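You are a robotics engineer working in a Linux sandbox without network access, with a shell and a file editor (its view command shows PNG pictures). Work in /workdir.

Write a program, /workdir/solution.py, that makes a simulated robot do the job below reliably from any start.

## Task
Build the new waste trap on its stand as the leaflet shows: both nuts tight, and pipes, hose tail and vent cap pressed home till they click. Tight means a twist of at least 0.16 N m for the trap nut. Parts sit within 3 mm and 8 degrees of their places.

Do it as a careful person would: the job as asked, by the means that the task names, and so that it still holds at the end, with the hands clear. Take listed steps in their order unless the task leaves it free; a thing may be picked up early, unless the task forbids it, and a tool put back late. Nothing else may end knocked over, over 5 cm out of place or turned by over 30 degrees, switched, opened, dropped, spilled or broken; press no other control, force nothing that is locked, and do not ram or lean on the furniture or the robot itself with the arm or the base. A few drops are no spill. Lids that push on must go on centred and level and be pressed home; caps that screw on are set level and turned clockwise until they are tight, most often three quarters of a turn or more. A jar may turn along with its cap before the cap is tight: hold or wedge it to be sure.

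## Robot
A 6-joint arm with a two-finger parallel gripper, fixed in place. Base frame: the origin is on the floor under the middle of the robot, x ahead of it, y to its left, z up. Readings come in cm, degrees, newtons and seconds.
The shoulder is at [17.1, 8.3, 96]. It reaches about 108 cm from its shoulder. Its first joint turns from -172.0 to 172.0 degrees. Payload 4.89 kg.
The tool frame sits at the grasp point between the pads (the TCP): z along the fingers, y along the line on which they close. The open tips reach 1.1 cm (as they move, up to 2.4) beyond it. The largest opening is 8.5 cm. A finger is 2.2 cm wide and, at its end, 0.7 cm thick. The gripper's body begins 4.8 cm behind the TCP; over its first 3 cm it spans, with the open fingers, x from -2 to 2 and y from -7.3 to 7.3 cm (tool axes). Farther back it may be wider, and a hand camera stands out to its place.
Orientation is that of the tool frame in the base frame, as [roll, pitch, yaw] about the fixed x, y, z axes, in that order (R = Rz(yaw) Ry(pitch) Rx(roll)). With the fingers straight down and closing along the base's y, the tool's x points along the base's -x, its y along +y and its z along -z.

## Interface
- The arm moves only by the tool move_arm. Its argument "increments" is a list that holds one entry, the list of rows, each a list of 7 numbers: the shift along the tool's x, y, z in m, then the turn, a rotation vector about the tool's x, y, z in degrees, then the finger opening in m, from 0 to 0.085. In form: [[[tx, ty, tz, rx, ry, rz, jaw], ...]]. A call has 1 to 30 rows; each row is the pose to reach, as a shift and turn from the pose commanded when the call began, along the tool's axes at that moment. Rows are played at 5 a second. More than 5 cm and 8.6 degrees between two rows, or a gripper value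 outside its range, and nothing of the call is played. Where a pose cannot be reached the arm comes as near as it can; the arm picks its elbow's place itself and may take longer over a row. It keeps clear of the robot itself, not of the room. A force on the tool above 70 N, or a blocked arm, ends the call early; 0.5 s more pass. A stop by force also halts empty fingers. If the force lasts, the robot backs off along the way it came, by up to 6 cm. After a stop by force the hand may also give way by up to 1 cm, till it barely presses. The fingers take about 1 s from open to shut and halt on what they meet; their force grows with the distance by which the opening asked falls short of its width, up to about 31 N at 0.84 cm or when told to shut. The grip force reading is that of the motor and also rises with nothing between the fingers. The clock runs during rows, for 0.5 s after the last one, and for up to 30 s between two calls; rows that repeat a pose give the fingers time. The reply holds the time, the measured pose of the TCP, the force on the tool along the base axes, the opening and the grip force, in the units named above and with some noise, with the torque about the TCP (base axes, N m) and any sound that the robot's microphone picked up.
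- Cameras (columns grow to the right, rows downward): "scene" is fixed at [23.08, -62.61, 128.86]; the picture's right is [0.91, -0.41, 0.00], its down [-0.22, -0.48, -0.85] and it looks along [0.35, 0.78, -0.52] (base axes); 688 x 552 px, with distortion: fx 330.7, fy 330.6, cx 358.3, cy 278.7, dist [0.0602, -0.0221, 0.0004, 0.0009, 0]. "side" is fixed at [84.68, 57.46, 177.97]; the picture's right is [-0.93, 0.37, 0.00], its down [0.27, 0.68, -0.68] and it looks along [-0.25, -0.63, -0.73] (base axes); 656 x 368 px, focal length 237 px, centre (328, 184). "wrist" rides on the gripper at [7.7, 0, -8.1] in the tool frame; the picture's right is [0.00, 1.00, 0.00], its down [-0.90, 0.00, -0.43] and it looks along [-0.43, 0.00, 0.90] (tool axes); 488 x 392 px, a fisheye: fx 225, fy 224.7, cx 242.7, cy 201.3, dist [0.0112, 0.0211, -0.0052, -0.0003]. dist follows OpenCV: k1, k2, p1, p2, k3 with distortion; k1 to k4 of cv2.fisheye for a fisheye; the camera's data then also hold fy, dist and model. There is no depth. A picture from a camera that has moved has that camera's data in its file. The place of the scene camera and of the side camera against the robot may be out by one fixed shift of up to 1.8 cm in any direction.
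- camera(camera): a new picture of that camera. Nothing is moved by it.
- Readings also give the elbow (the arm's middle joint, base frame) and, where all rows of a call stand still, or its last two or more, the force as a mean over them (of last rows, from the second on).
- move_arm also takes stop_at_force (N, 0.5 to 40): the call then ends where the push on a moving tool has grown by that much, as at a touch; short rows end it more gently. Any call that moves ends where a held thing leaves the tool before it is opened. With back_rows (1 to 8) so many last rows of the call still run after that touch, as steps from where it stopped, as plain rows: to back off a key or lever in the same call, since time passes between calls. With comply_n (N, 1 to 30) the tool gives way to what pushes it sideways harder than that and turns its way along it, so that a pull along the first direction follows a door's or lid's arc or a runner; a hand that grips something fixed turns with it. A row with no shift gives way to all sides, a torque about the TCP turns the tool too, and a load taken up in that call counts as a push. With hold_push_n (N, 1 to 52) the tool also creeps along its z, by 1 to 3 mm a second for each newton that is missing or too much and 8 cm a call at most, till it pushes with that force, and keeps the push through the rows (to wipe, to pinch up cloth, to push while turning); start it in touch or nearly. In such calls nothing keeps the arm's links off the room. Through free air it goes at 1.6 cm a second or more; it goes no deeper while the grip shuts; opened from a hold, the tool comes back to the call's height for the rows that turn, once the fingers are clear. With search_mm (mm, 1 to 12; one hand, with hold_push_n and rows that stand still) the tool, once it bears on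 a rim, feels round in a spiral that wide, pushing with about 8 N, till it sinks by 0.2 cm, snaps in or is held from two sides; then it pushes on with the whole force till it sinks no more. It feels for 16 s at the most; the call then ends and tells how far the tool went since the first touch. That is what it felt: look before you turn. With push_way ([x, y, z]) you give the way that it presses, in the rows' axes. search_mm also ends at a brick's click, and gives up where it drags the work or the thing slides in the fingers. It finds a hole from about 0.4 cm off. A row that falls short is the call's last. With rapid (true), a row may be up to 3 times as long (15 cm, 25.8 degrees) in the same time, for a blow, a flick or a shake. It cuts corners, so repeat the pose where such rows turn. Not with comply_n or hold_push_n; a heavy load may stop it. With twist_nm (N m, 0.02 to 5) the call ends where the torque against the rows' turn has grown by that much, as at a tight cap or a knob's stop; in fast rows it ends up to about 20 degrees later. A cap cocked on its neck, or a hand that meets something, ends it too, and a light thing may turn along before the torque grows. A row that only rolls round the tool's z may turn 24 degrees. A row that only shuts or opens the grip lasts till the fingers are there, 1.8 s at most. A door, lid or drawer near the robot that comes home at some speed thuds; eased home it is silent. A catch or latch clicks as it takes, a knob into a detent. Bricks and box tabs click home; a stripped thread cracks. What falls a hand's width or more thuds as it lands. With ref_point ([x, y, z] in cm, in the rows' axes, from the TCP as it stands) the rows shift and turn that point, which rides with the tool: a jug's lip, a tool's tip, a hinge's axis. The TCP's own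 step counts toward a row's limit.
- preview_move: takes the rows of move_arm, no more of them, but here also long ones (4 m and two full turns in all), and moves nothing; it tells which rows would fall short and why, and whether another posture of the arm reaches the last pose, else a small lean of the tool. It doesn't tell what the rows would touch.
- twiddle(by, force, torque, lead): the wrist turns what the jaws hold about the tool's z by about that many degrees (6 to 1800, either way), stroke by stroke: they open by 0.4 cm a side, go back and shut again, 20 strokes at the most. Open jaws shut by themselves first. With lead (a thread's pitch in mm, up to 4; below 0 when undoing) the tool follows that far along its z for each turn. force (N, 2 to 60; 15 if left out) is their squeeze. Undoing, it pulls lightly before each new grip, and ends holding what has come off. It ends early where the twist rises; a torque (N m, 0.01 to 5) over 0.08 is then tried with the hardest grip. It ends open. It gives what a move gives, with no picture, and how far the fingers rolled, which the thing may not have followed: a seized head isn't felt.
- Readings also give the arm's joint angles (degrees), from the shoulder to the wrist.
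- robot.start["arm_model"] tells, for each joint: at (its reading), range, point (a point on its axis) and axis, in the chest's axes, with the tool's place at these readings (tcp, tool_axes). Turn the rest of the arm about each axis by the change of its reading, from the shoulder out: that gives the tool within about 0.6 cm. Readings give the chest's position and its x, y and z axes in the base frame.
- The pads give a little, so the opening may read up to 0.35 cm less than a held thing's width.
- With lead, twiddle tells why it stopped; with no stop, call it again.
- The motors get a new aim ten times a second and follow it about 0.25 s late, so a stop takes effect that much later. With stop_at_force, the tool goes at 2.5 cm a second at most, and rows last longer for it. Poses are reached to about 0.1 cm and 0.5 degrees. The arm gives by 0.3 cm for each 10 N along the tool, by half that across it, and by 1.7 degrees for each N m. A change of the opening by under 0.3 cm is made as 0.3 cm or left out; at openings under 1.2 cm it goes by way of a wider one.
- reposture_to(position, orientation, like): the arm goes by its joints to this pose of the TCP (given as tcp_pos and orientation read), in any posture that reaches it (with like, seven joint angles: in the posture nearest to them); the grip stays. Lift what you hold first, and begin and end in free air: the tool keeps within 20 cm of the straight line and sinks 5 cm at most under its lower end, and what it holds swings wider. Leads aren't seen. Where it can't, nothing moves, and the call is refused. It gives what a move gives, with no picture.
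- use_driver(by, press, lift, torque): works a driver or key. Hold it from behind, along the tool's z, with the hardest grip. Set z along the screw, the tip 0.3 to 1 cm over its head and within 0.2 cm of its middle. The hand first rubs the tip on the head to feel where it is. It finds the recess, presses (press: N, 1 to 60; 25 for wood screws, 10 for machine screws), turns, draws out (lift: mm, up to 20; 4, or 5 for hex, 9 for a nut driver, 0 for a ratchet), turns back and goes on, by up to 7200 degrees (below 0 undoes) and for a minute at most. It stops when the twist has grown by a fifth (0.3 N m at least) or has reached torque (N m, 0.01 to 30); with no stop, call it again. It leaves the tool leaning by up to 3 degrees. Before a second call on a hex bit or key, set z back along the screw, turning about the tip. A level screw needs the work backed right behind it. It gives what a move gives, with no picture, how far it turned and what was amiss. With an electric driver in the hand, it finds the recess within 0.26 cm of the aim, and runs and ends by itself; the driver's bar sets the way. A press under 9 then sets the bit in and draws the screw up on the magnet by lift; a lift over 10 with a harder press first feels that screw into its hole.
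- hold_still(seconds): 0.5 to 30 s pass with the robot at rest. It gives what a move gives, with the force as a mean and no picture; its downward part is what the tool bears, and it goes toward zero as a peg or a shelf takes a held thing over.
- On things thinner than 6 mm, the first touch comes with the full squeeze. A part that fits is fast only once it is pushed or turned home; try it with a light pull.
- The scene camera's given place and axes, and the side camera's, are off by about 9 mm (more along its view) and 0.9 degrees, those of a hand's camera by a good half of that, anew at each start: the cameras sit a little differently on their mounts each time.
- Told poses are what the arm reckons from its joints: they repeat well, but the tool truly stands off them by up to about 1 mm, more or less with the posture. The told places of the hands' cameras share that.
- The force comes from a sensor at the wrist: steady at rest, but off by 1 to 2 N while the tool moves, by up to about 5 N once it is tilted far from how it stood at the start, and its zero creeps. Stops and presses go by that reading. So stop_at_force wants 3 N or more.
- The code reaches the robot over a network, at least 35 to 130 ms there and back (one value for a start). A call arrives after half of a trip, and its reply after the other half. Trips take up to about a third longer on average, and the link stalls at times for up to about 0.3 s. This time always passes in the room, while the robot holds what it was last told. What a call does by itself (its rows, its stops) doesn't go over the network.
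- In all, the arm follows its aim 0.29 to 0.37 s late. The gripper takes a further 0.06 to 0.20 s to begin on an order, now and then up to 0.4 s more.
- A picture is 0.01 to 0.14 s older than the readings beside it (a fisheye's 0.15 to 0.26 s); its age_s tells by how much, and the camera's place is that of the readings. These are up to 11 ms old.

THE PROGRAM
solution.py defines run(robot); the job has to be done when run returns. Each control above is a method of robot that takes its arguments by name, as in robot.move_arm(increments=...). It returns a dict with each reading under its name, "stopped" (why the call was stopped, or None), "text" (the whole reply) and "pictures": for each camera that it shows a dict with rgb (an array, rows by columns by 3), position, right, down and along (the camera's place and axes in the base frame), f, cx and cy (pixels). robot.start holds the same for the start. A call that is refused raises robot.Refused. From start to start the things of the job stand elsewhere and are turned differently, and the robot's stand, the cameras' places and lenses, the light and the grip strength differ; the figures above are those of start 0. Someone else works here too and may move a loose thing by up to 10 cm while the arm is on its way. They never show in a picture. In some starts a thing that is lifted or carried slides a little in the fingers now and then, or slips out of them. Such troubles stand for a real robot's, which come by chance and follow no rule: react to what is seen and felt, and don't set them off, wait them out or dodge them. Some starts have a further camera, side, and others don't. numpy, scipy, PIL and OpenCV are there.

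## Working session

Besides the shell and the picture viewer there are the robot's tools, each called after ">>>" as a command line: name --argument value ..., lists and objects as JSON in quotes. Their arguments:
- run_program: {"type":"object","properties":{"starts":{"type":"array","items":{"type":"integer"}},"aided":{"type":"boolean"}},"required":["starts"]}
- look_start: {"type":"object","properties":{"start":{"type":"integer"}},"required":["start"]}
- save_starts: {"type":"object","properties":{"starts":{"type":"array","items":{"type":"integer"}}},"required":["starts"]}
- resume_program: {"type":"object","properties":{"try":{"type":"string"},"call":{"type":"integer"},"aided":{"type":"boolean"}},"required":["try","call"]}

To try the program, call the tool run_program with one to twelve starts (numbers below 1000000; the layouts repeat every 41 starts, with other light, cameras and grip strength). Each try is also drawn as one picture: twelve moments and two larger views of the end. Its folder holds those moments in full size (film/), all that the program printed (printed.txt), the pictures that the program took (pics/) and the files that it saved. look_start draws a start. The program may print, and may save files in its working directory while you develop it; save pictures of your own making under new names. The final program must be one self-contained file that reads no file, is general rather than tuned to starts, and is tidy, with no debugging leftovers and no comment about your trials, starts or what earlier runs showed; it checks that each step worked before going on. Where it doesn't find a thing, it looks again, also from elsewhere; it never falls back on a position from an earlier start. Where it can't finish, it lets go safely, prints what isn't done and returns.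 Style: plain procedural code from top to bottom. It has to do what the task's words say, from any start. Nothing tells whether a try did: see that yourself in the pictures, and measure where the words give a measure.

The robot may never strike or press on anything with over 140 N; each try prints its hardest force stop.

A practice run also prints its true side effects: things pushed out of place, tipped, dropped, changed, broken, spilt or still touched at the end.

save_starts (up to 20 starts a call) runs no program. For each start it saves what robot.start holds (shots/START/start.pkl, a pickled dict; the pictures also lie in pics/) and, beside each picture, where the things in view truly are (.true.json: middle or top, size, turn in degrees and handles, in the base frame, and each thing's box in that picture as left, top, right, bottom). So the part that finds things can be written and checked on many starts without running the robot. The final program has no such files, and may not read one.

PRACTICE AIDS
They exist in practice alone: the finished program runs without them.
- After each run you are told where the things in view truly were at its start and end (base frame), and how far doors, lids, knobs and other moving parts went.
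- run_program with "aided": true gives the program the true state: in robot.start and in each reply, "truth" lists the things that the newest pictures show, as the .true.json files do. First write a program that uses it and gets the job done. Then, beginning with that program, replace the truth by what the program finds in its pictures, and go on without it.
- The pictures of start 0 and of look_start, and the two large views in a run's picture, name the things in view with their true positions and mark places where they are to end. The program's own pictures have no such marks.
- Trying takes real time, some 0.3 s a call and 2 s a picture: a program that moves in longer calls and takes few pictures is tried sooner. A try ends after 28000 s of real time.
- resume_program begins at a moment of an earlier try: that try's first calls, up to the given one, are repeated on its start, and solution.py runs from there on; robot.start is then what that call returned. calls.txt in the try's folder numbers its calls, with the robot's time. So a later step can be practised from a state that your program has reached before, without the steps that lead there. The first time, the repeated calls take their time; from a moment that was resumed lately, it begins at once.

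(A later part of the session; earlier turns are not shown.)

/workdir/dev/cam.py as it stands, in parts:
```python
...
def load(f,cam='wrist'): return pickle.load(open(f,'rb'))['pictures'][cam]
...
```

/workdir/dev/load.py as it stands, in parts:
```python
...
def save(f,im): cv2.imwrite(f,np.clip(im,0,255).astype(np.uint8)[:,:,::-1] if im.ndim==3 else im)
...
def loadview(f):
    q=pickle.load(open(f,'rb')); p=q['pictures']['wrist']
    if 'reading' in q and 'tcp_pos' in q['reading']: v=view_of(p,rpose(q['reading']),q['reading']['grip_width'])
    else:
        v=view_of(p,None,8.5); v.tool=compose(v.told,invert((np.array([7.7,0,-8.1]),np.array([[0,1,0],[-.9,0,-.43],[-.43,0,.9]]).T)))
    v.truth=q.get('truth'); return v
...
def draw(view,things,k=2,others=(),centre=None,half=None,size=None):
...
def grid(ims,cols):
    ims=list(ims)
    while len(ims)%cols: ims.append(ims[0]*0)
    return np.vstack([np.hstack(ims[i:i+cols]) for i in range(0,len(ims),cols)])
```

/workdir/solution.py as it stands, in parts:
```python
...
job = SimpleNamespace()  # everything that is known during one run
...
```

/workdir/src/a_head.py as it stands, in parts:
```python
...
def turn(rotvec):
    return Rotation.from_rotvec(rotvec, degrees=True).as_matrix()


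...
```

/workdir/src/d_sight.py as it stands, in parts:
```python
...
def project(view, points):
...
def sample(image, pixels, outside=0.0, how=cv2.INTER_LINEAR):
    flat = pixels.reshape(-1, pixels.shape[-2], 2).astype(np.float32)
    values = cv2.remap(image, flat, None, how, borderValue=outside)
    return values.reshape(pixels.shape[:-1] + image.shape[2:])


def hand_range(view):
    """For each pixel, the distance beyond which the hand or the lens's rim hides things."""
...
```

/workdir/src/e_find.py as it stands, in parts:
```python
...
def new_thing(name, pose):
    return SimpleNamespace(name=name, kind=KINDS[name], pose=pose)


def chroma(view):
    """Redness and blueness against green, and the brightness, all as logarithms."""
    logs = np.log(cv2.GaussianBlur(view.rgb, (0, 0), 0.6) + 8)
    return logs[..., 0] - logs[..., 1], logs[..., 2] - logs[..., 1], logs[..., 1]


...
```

View /tmp/m.png

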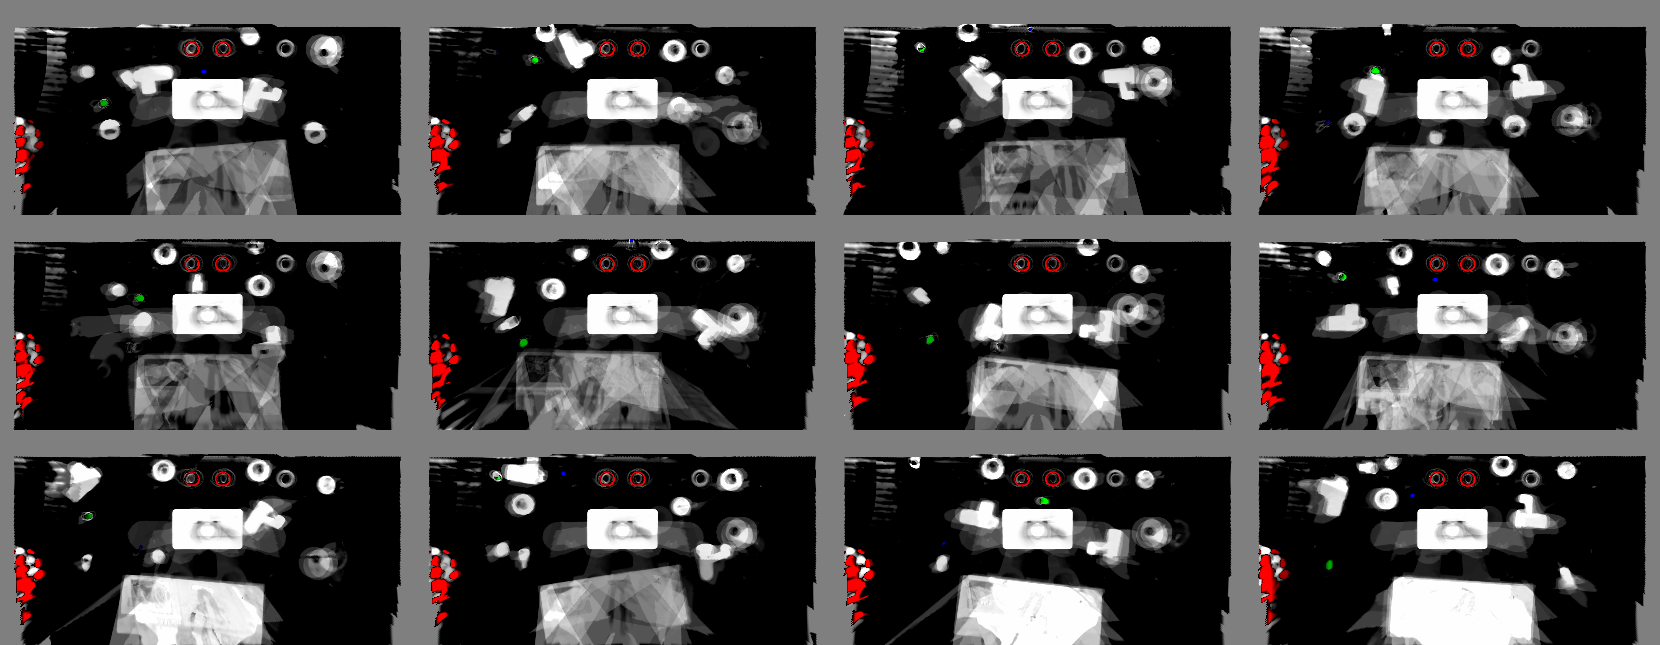

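```bash
cd /workdir; cat > /tmp/t2.py <<'E'
exec(open('/workdir/dev/load.py').read())
vs=[loadview(f'runs/010_start7/v_{k}.pkl') for k in range(10)]
save('/tmp/m2.png',grid([v.rgb for v in vs[:9]],3))
for t in vs[1].truth: print(t)
E
python3 /tmp/t2.py; ls runs; ls runs/010_start7 runs/010_start7/pics | head -60; cat dev/body.py
```

```text
{'name': 'red seal', 'centre': [68.1, 10.6, 76.5], 'size': [4.4, 4.4, 0.9], 'yaw': -90.0, 'tilt': 0, 'foot_top_z': [76.1, 77.0]}
{'name': 'red seal', 'centre': [68.1, 1.4, 76.5], 'size': [4.4, 4.4, 0.9], 'yaw': -90.0, 'tilt': 0, 'foot_top_z': [76.1, 77.0]}
{'name': 'waste gasket', 'centre': [68.1, 29.5, 76.5], 'size': [5.2, 5.2, 0.8], 'yaw': -90.0, 'tilt': 0, 'foot_top_z': [76.1, 76.9]}
{'name': 'waste bowl', 'centre': [88.1, 40.8, 77.4], 'size': [8.0, 8.0, 4.6], 'yaw': -101.0, 'tilt': 0, 'foot_top_z': [75.1, 79.7]}
{'name': 'basket strainer', 'centre': [70.2, 20.4, 77.0], 'size': [5.1, 5.1, 3.8], 'yaw': -135.0, 'tilt': 0, 'foot_top_z': [75.1, 78.9]}
{'name': 'blue check valve', 'centre': [90.1, -31.3, 76.4], 'size': [1.2, 1.2, 2.7], 'yaw': -40.0, 'tilt': 0, 'foot_top_z': [75.1, 77.8]}
{'name': 'yellow vent float', 'centre': [74.7, -17.2, 76.3], 'size': [2.0, 2.0, 2.4], 'yaw': -74.0, 'tilt': 0, 'foot_top_z': [75.1, 77.5]}
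{'name': 'trap nut', 'centre': [91.1, 24.7, 76.1], 'size': [5.7, 5.7, 2.1], 'yaw': 0.0, 'tilt': 0, 'foot_top_z': [75.1, 77.2]}
{'name': 'trap nut', 'centre': [90.7, -23.3, 76.1], 'size': [5.7, 5.7, 2.1], 'yaw': -115.0, 'tilt': 0, 'foot_top_z': [75.1, 77.2]}
{'name': 'inlet pipe', 'centre': [77.6, 28.6, 76.8], 'size': [9.9, 5.2, 8.6], 'yaw': 5.0, 'tilt': 85, 'foot_top_z': [72.9, 80.8]}
{'name': 'hose tail', 'centre': [61.6, -13.5, 75.8], 'size': [2.9, 2.9, 5.0], 'yaw': 96.0, 'tilt': 81, 'foot_top_z': [73.9, 77.6]}
{'name': 'outlet tee', 'centre': [81.4, -18.5, 77.1], 'size': [7.3, 4.2, 10.6], 'yaw': -105.0, 'tilt': 90, 'foot_top_z': [74.9, 79.4]}
{'name': 'vent cap', 'centre': [94.7, 1.2, 75.7], 'size': [3.5, 3.5, 3.1], 'yaw': 87.0, 'tilt': 90, 'foot_top_z': [73.7, 77.8]}
{'name': 'trap bend stand', 'centre': [83.1, 6.0, 80.6], 'size': [21.0, 12.0, 11.0], 'yaw': -90.0, 'tilt': 0, 'foot_top_z': [75.1, 86.1]}
{'name': 'teal work board', 'centre': [77.6, 6.0, 76.2], 'size': [84.0, 29.6, 4.5], 'yaw': -90.0, 'tilt': 0, 'foot_top_z': [74.0, 78.5]}
{'name': 'waste trap leaflet', 'centre': [108.4, 1.4, 87.3], 'size': [42.0, 19.3, 26.5], 'yaw': -91.0, 'tilt': 0, 'foot_top_z': [74.0, 100.5]}
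002_start1
005_start1
006_start0
007_start0
008_start0
009_start0
010_start1
010_start12
010_start13
010_start2
010_start24
010_start26
010_start28
010_start31
010_start37
010_start4
010_start40
010_start7
011_start0
012_start0
013_start0
014_start0
015_start0
016_start0
017_start0
runs/010_start7:
calls.txt
film
film.png
pics
printed.txt
solution.py
v_0.pkl
v_1.pkl
v_2.pkl
v_3.pkl
v_4.pkl
v_5.pkl
v_6.pkl
v_7.pkl
v_8.pkl
v_9.pkl

runs/010_start7/pics:
000_scene.json
000_scene.png
000_side.json
000_side.png
000_wrist.json
000_wrist.png
002_wrist.json
002_wrist.png
005_wrist.json
005_wrist.png
007_wrist.json
007_wrist.png
010_wrist.json
010_wrist.png
012_wrist.json
012_wrist.png
015_wrist.json
015_wrist.png
018_wrist.json
018_wrist.png
020_wrist.json
020_wrist.png
023_wrist.json
023_wrist.png
025_wrist.json
025_wrist.png
def down(d,force,step=.15,**kw):
    return move(shifted(job.pose,-Z*d),step,stop_at_force=force,**kw)
def up(z): return move((job.pose[0]*[1,1,0]+[0,0,z],job.pose[1]))
def over(pose,z):
    up(z); return move((pose[0]*[1,1,0]+[0,0,z],pose[1]))
def way(): return [float(v) for v in job.pose[1].T@-Z]
def press(fs):
    for f in fs:
        r=play([[0]*6]*6,hold_push_n=f); show('push%d'%f)
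        if 'heard' in r['text']: return True
def where(name): return np.array([t for t in snap('s','scene')['truth'] if name in t['name']][0]['centre'])
def seek(f,mm):
    r=play([[0]*6]*3,hold_push_n=f,search_mm=mm,push_way=way()); show('seek'); print(r['stopped'])
def run(robot):
    init(robot); job.jaw=0
    riser=np.array([73.33,12.2,91.25]); stub=np.array([73.5,-3.3,93.95]); sock=np.array([73.42,6.0,91.9])
    name='tail'; seek(8,5); truth(snap(name+'3'),name)
    set_jaw(4); move(back(job.pose,5),2); truth(snap(name+'4'),name)
    job.jaw=0; g=(riser+Z*9,turn(Z*90)@DOWN); over(g,103); move(g); down(6,3); show('touch'); press((6,10,14,18,22,26,32)); up(103); truth(snap(name+'5'),name)
    name='cap'; c=where(name); G=gr(0,0,3.1,1.2,3.5); g=compose((c*[1,1,0]+Z*75.1,turn(Z*180)),G); job.jaw=5
    over(g,103); move(back(g,4)); move(g,1,stop_at_force=6); set_jaw(0,3); show('shut'); T=compose((stub+Z*1.4,turn(Z*90)),G)
    over(T,105); move(T,2,rest=2); truth(snap(name+'2'),name); down(4,3); show('down'); truth(snap(name+'3'),name); seek(8,3); truth(snap(name+'3'),name)
    press((10,14,18)); set_jaw(5); up(103); truth(snap(name+'4'),name)
    job.jaw=0; g=(stub+Z*7,turn(Z*90)@DOWN); move(g); down(6,3); show('touch'); press((14,18,22,26,32)); up(103); r=snap(name+'5'); truth(r,name); truth(r,'stand'); truth(r,'tee')
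    name='gasket'; c=where(name); G=(np.array([0,2.14,.25+tip(1.3)]),DOWN); g=compose((c*[1,1,0]+Z*76.1,turn(Z*0)),G); job.jaw=2.4
    over(g,103); move(back(g,4)); move(g,1,stop_at_force=6); set_jaw(0,3); show('shut'); T=compose((sock+Z*.8,turn(Z*90)),G)
    over(T,103); move(T,2,rest=2); truth(snap(name+'2'),name); down(2,3,.08); show('down'); truth(snap(name+'3'),name)
    set_jaw(2); up(103); truth(snap(name+'4'),name)
    name='bowl'; P=(np.array([84.80,31.99,75.30]),frame([.857,0,.515],Z)); G=gr(0,55,4.53,.8,8); g=compose(P,G); job.jaw=8.5; print(reachable(g))
    over(g,103); move(back(g,6)); move(g,1,stop_at_force=6); set_jaw(0,3); show('shut'); move(shifted(job.pose,Z*3),1)
    T=compose((sock+Z*1.4,turn(Z*180)),G); print(reachable(T))
    over(T,106); move(T,2,rest=2); truth(snap(name+'2'),name); down(4,3); show('down'); r=snap(name+'3'); truth(r,name); truth(r,'gasket'); seek(6,3); r=snap(name+'3'); truth(r,name); truth(r,'gasket')
    set_jaw(8.5); move(back(job.pose,5),2); truth(snap(name+'4'),name)
    name='strainer'; c=where(name); G=gr(0,0,3.8,1.2,1.58); g=compose((c*[1,1,0]+Z*75.1,turn(Z*180)),G); job.jaw=3
    over(g,105); move(back(g,4)); move(g,1,stop_at_force=6); set_jaw(0,3); show('shut'); T=compose((sock+Z*3.7,turn(Z*180)),G)
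    over(T,105); move(T,2,rest=2); truth(snap(name+'2'),name); down(4,3); show('down'); truth(snap(name+'3'),name)
    set_jaw(2.6); up(106); truth(snap(name+'4'),name)
```

View /tmp/m2.png

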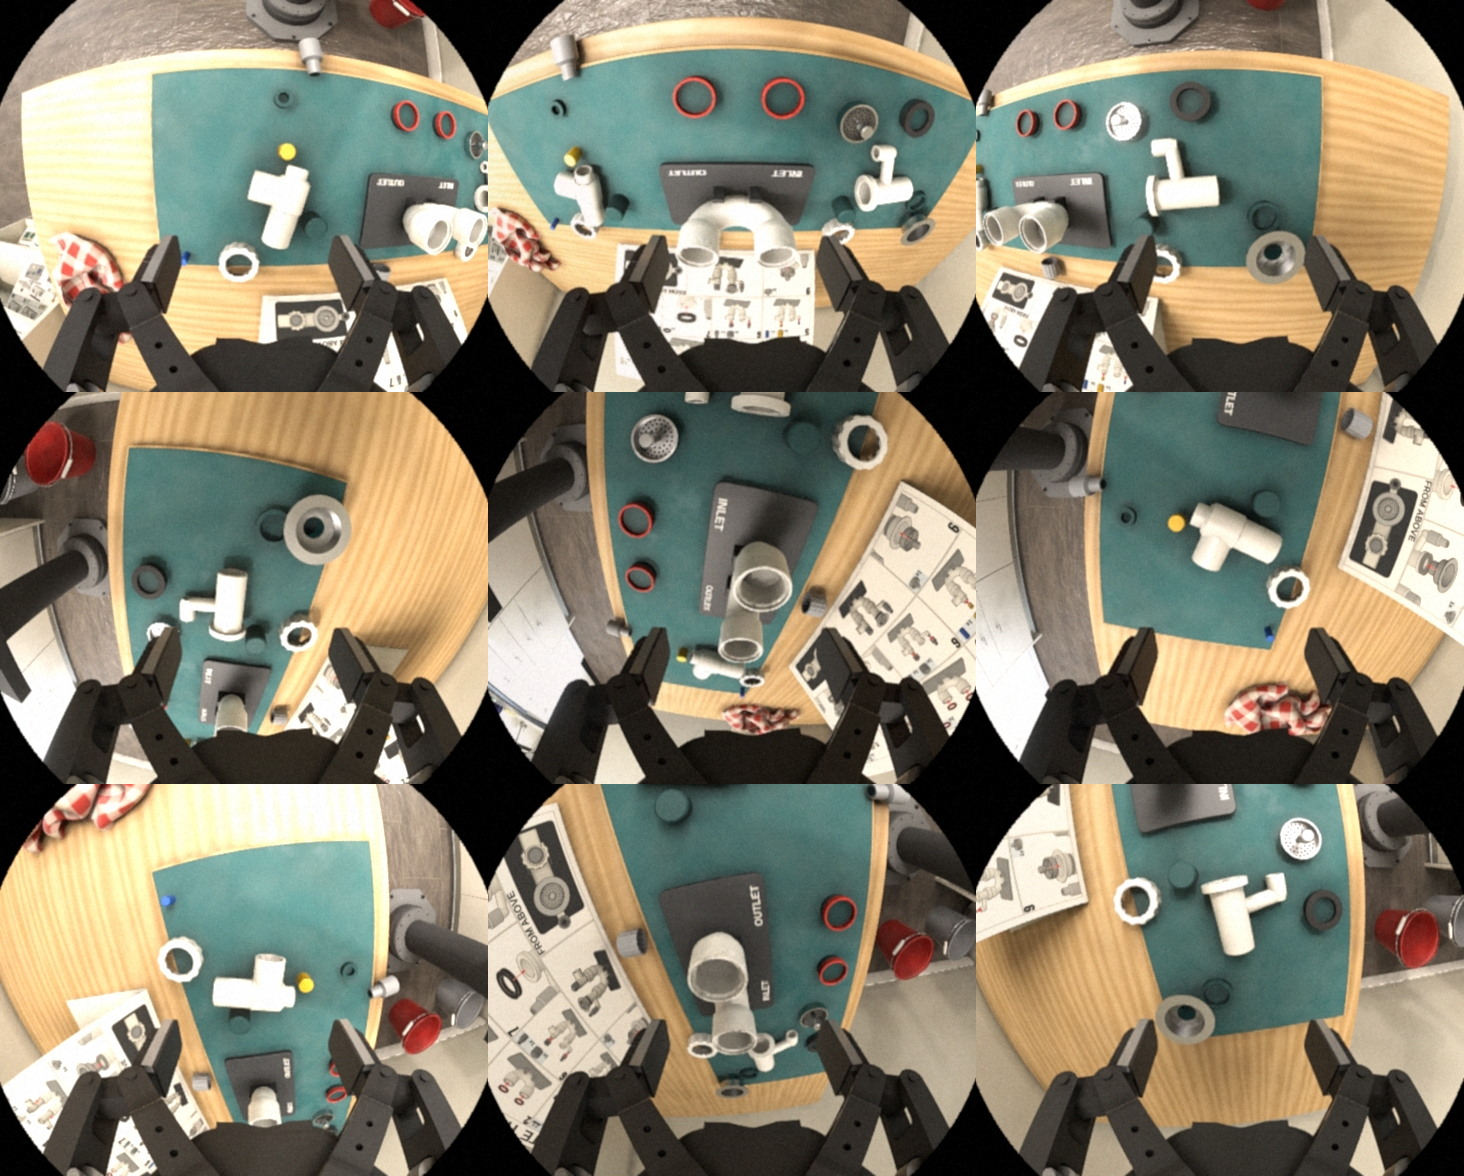

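```bash
cd /workdir; cat >> dev/load.py <<'E'
SURVEYS=(1,2,4,7,12,13,24,26,28,31,37,40)
TRUE={'seal':'red seal','nut':'trap nut','inlet pipe':'inlet pipe','outlet tee':'outlet tee','check valve':'blue check valve','vent float':'yellow vent float','hose tail':'hose tail','vent cap':'vent cap','gasket':'waste gasket','bowl':'waste bowl','strainer':'basket strainer','stand':'trap bend stand','board':'teal work board','leaflet':'waste trap leaflet'}
def survey_views(s): return [loadview(f'/workdir/runs/010_start{s}/v_{k}.pkl') for k in range(10)]
def truths(vs):
    out={}
    for v in vs:
        for t in v.truth: out[(t['name'],)+((round(t['centre'][1]/3),) if t['name'] in('red seal','trap nut') else ())]=t
    return list(out.values())
E
cat > /tmp/t.py <<'E'
exec(open('/workdir/dev/load.py').read())
cal=pickle.load(open('/tmp/cal.pkl','rb'))
for s in SURVEYS:
    vs=survey_views(s); job.camera_error=cal[s][0]; job.board=new_thing('board',cal[s][1]); T=truths(vs); line=f'{s:2d}'
    C=[np.stack(chroma(v),-1) for v in vs]
    for n,off in (('blue',0),('yellow',0),('cap',0),('tail',0),('gasket',2.1*X),('seal',2.05*X+.3*Z),('board',np.array([-4,8,-1.1])),('board',np.array([12,52,-2.2])),('leaflet',np.array([-8.5,0,-12]))):
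        p=np.array([t for t in T if n in t['name']][0]['centre'])+off
        c=np.array([sample(c,project(v,p[None]))[0] for c,v in zip(C,vs) if sample(hand_range(v),project(v,p[None]))[0]>100 and np.linalg.norm(v.told[0]-p)<50])
        line+=f' {n[:3]}'+('(%5.2f %5.2f %.1f)'%tuple(np.median(c,0)) if len(c) else '--')
    print(line)
E
python3 /tmp/t.py; ls runs/007_start0 | head -80 | tr '\n' ' '
```

```text
 1 blu(-0.68  0.56 4.3) yel( 0.03 -0.71 5.5) cap(-0.07  0.03 5.5) tai(-0.06  0.02 5.2) gas(-0.07  0.00 4.3) sea( 0.50 -0.04 4.4) boa(-0.46  0.03 4.9) boa( 0.16 -0.38 4.8) lea(-0.05 -0.01 4.5)
 2 blu(-0.19  0.25 5.3) yel( 0.06 -0.60 5.5) cap( 0.01 -0.03 5.3) tai(-0.01 -0.03 5.0) gas( 0.01 -0.05 4.4) sea( 0.51 -0.09 4.4) boa(-0.39 -0.03 5.0) boa( 0.24 -0.43 4.8) lea( 0.03 -0.08 4.4)
 4 blu(-0.20  0.32 4.3) yel( 0.00 -0.30 5.5) cap( 0.00 -0.06 5.2) tai(-0.00 -0.05 5.3) gas( 0.01 -0.07 4.4) sea( 0.54 -0.12 4.5) boa(-0.39 -0.05 4.9) boa( 0.22 -0.45 4.9) lea( 0.03 -0.08 4.4)
 7 blu(-0.48  0.48 4.4) yel( 0.12 -0.98 5.3) cap( 0.04 -0.05 5.2) tai( 0.04 -0.05 5.2) gas( 0.04 -0.06 4.3) sea( 0.65 -0.10 4.4) boa(-0.36 -0.04 4.9) boa( 0.26 -0.44 4.9) lea( 0.06 -0.09 4.3)
12 blu(-0.41  0.48 4.8) yel( 0.13 -0.98 5.3) cap(-0.00 -0.04 5.3) tai(-0.00 -0.03 5.2) gas( 0.01 -0.06 4.3) sea( 0.62 -0.10 4.5) boa(-0.40 -0.04 4.9) boa( 0.22 -0.43 4.7) lea( 0.02 -0.09 4.3)
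13 blu(-0.28  0.38 5.1) yel( 0.13 -1.07 5.4) cap( 0.00 -0.04 5.2) tai( 0.00 -0.03 5.5) gas( 0.01 -0.06 4.3) sea( 0.56 -0.10 4.6) boa(-0.40 -0.04 4.9) boa( 0.21 -0.44 5.0) lea( 0.02 -0.07 4.3)
24 blu(-0.41  0.51 4.6) yel( 0.10 -0.82 5.4) cap( 0.02 -0.02 5.3) tai( 0.02 -0.02 5.2) gas( 0.03 -0.04 4.2) sea( 0.64 -0.09 4.3) boa(-0.38 -0.02 4.8) boa( 0.25 -0.44 4.7) lea( 0.05 -0.08 5.3)
26 blu(-0.63  0.52 4.3) yel( 0.01 -0.44 5.6) cap( 0.00 -0.00 5.6) tai( 0.00 -0.03 5.3) gas( 0.02 -0.05 4.4) sea( 0.61 -0.09 4.6) boa(-0.45 -0.03 5.0) boa( 0.25 -0.42 4.8) lea( 0.04 -0.08 5.0)
28 blu(-0.40  0.47 4.7) yel( 0.01 -0.46 5.5) cap( 0.00 -0.03 5.2) tai( 0.01 -0.04 5.3) gas( 0.01 -0.05 4.3) sea( 0.60 -0.09 4.5) boa(-0.39 -0.02 4.9) boa( 0.21 -0.42 5.0) lea( 0.04 -0.08 5.3)
31 blu(-0.63  0.52 4.3) yel( 0.00 -0.26 5.5) cap(-0.05  0.01 5.3) tai(-0.05 -0.00 5.3) gas(-0.05 -0.01 4.3) sea( 0.60 -0.06 4.4) boa(-0.44  0.01 4.9) boa( 0.17 -0.39 4.9) lea(-0.04 -0.03 4.4)
37 blu(-0.41  0.44 4.6) yel( 0.15 -0.87 5.3) cap( 0.03 -0.07 5.2) tai( 0.04 -0.06 5.4) gas( 0.05 -0.09 4.3) sea( 0.65 -0.14 4.5) boa(-0.35 -0.07 4.9) boa( 0.27 -0.47 4.8) lea( 0.05 -0.11 5.5)
40 blu(-0.60  0.50 4.1) yel( 0.13 -0.94 5.4) cap( 0.01 -0.02 5.2) tai( 0.02 -0.02 5.2) gas( 0.04 -0.02 4.3) sea( 0.64 -0.09 4.4) boa(-0.39 -0.01 4.8) boa( 0.24 -0.41 4.8) lea( 0.05 -0.08 4.4)
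bowl32_0.pkl bowl32_0.png bowl32_1.pkl bowl32_1.png bowl32_2.pkl bowl32_2.png bowl32_3.pkl bowl32_3.png bowl32_4.pkl bowl32_4.png cal_0.pkl cal_0.png cal_1.pkl cal_1.png cal_2.pkl cal_2.png cal_3.pkl cal_3.png cal_4.pkl cal_4.png cal_5.pkl cal_5.png cal_6.pkl cal_6.png cal_7.pkl cal_7.png cal_8.pkl cal_8.png cal_9.pkl cal_9.png calib.npy calib2.npy calls.txt cap-23_0.pkl cap-23_0.png cap-23_1.pkl cap-23_1.png cap-23_2.pkl cap-23_2.png cap-23_3.pkl cap-23_3.png cap-23_4.pkl cap-23_4.png film film.png float-15_0.pkl float-15_0.png float-15_1.pkl float-15_1.png float-15_2.pkl float-15_2.png float-15_3.pkl float-15_3.png float-15_4.pkl float-15_4.png g_0.pkl g_0.png g_1.pkl g_1.png g_2.pkl g_2.png g_3.pkl g_3.png g_4.pkl g_4.png g_5.pkl g_5.png g_6.pkl g_6.png gasket24_0.pkl gasket24_0.png gasket24_1.pkl gasket24_1.png gasket24_2.pkl gasket24_2.png gasket24_3.pkl gasket24_3.png gasket24_4.pkl gasket24_4.png gw_0.pkl 
```

```bash
cd /workdir; ls runs/007_start0/*.pkl | sed 's/.*\///; s/_[0-9].pkl//' | uniq | tr '\n' ' '; cat > /tmp/t.py <<'E'
exec(open('/workdir/dev/load.py').read())
c=np.load('runs/007_start0/calib2.npy'); print(c)
job.camera_error=(c[:3],turn(c[3:]))
ims=[]
for n in ('blue','yellow'):
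  for f in sorted(glob.glob('runs/007_start0/%s*.pkl'%('valve' if n=='blue' else 'float')))[:5]:
    v=loadview(f); p=[t for t in v.truth if n in t['name']][0]['centre']
    ims.append(draw(v,[],centre=np.array(p),half=2.2,size=260))
for s in (2,4,31):
  vs=survey_views(s); cal=pickle.load(open('/tmp/cal.pkl','rb')); job.camera_error=cal[s][0]
  t=[t for t in truths(vs) if 'blue' in t['name']][0]; print(t); p=np.array(t['centre'])
  vv=sorted(vs,key=lambda v:np.linalg.norm(v.told[0]-p)+100*(sample(hand_range(v),project(v,p[None]))[0]<100))
  ims+=[draw(v,[],centre=p,half=4,size=260) for v in vv[:5]]
save('/tmp/m.png',grid(ims,5))
E
python3 /tmp/t.py
```

```text
bowl32 cal cap-23 float-15 g gasket24 gw nut15 pipe21 seal5 sock strainer36 tail-12 tee-32 valve-38 [-0.13 -0.16 -1.34  0.01 -0.01  0.  ]
{'name': 'blue check valve', 'centre': [64.3, -41.7, 76.4], 'size': [1.2, 1.2, 2.7], 'yaw': -169.0, 'tilt': 0, 'foot_top_z': [75.1, 77.8]}
{'name': 'blue check valve', 'centre': [47.1, 3.8, 75.4], 'size': [1.2, 1.2, 2.7], 'yaw': 163.0, 'tilt': 0, 'foot_top_z': [74.0, 76.7]}
{'name': 'blue check valve', 'centre': [51.4, -16.7, 76.4], 'size': [1.2, 1.2, 2.7], 'yaw': 134.0, 'tilt': 0, 'foot_top_z': [75.1, 77.8]}
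```

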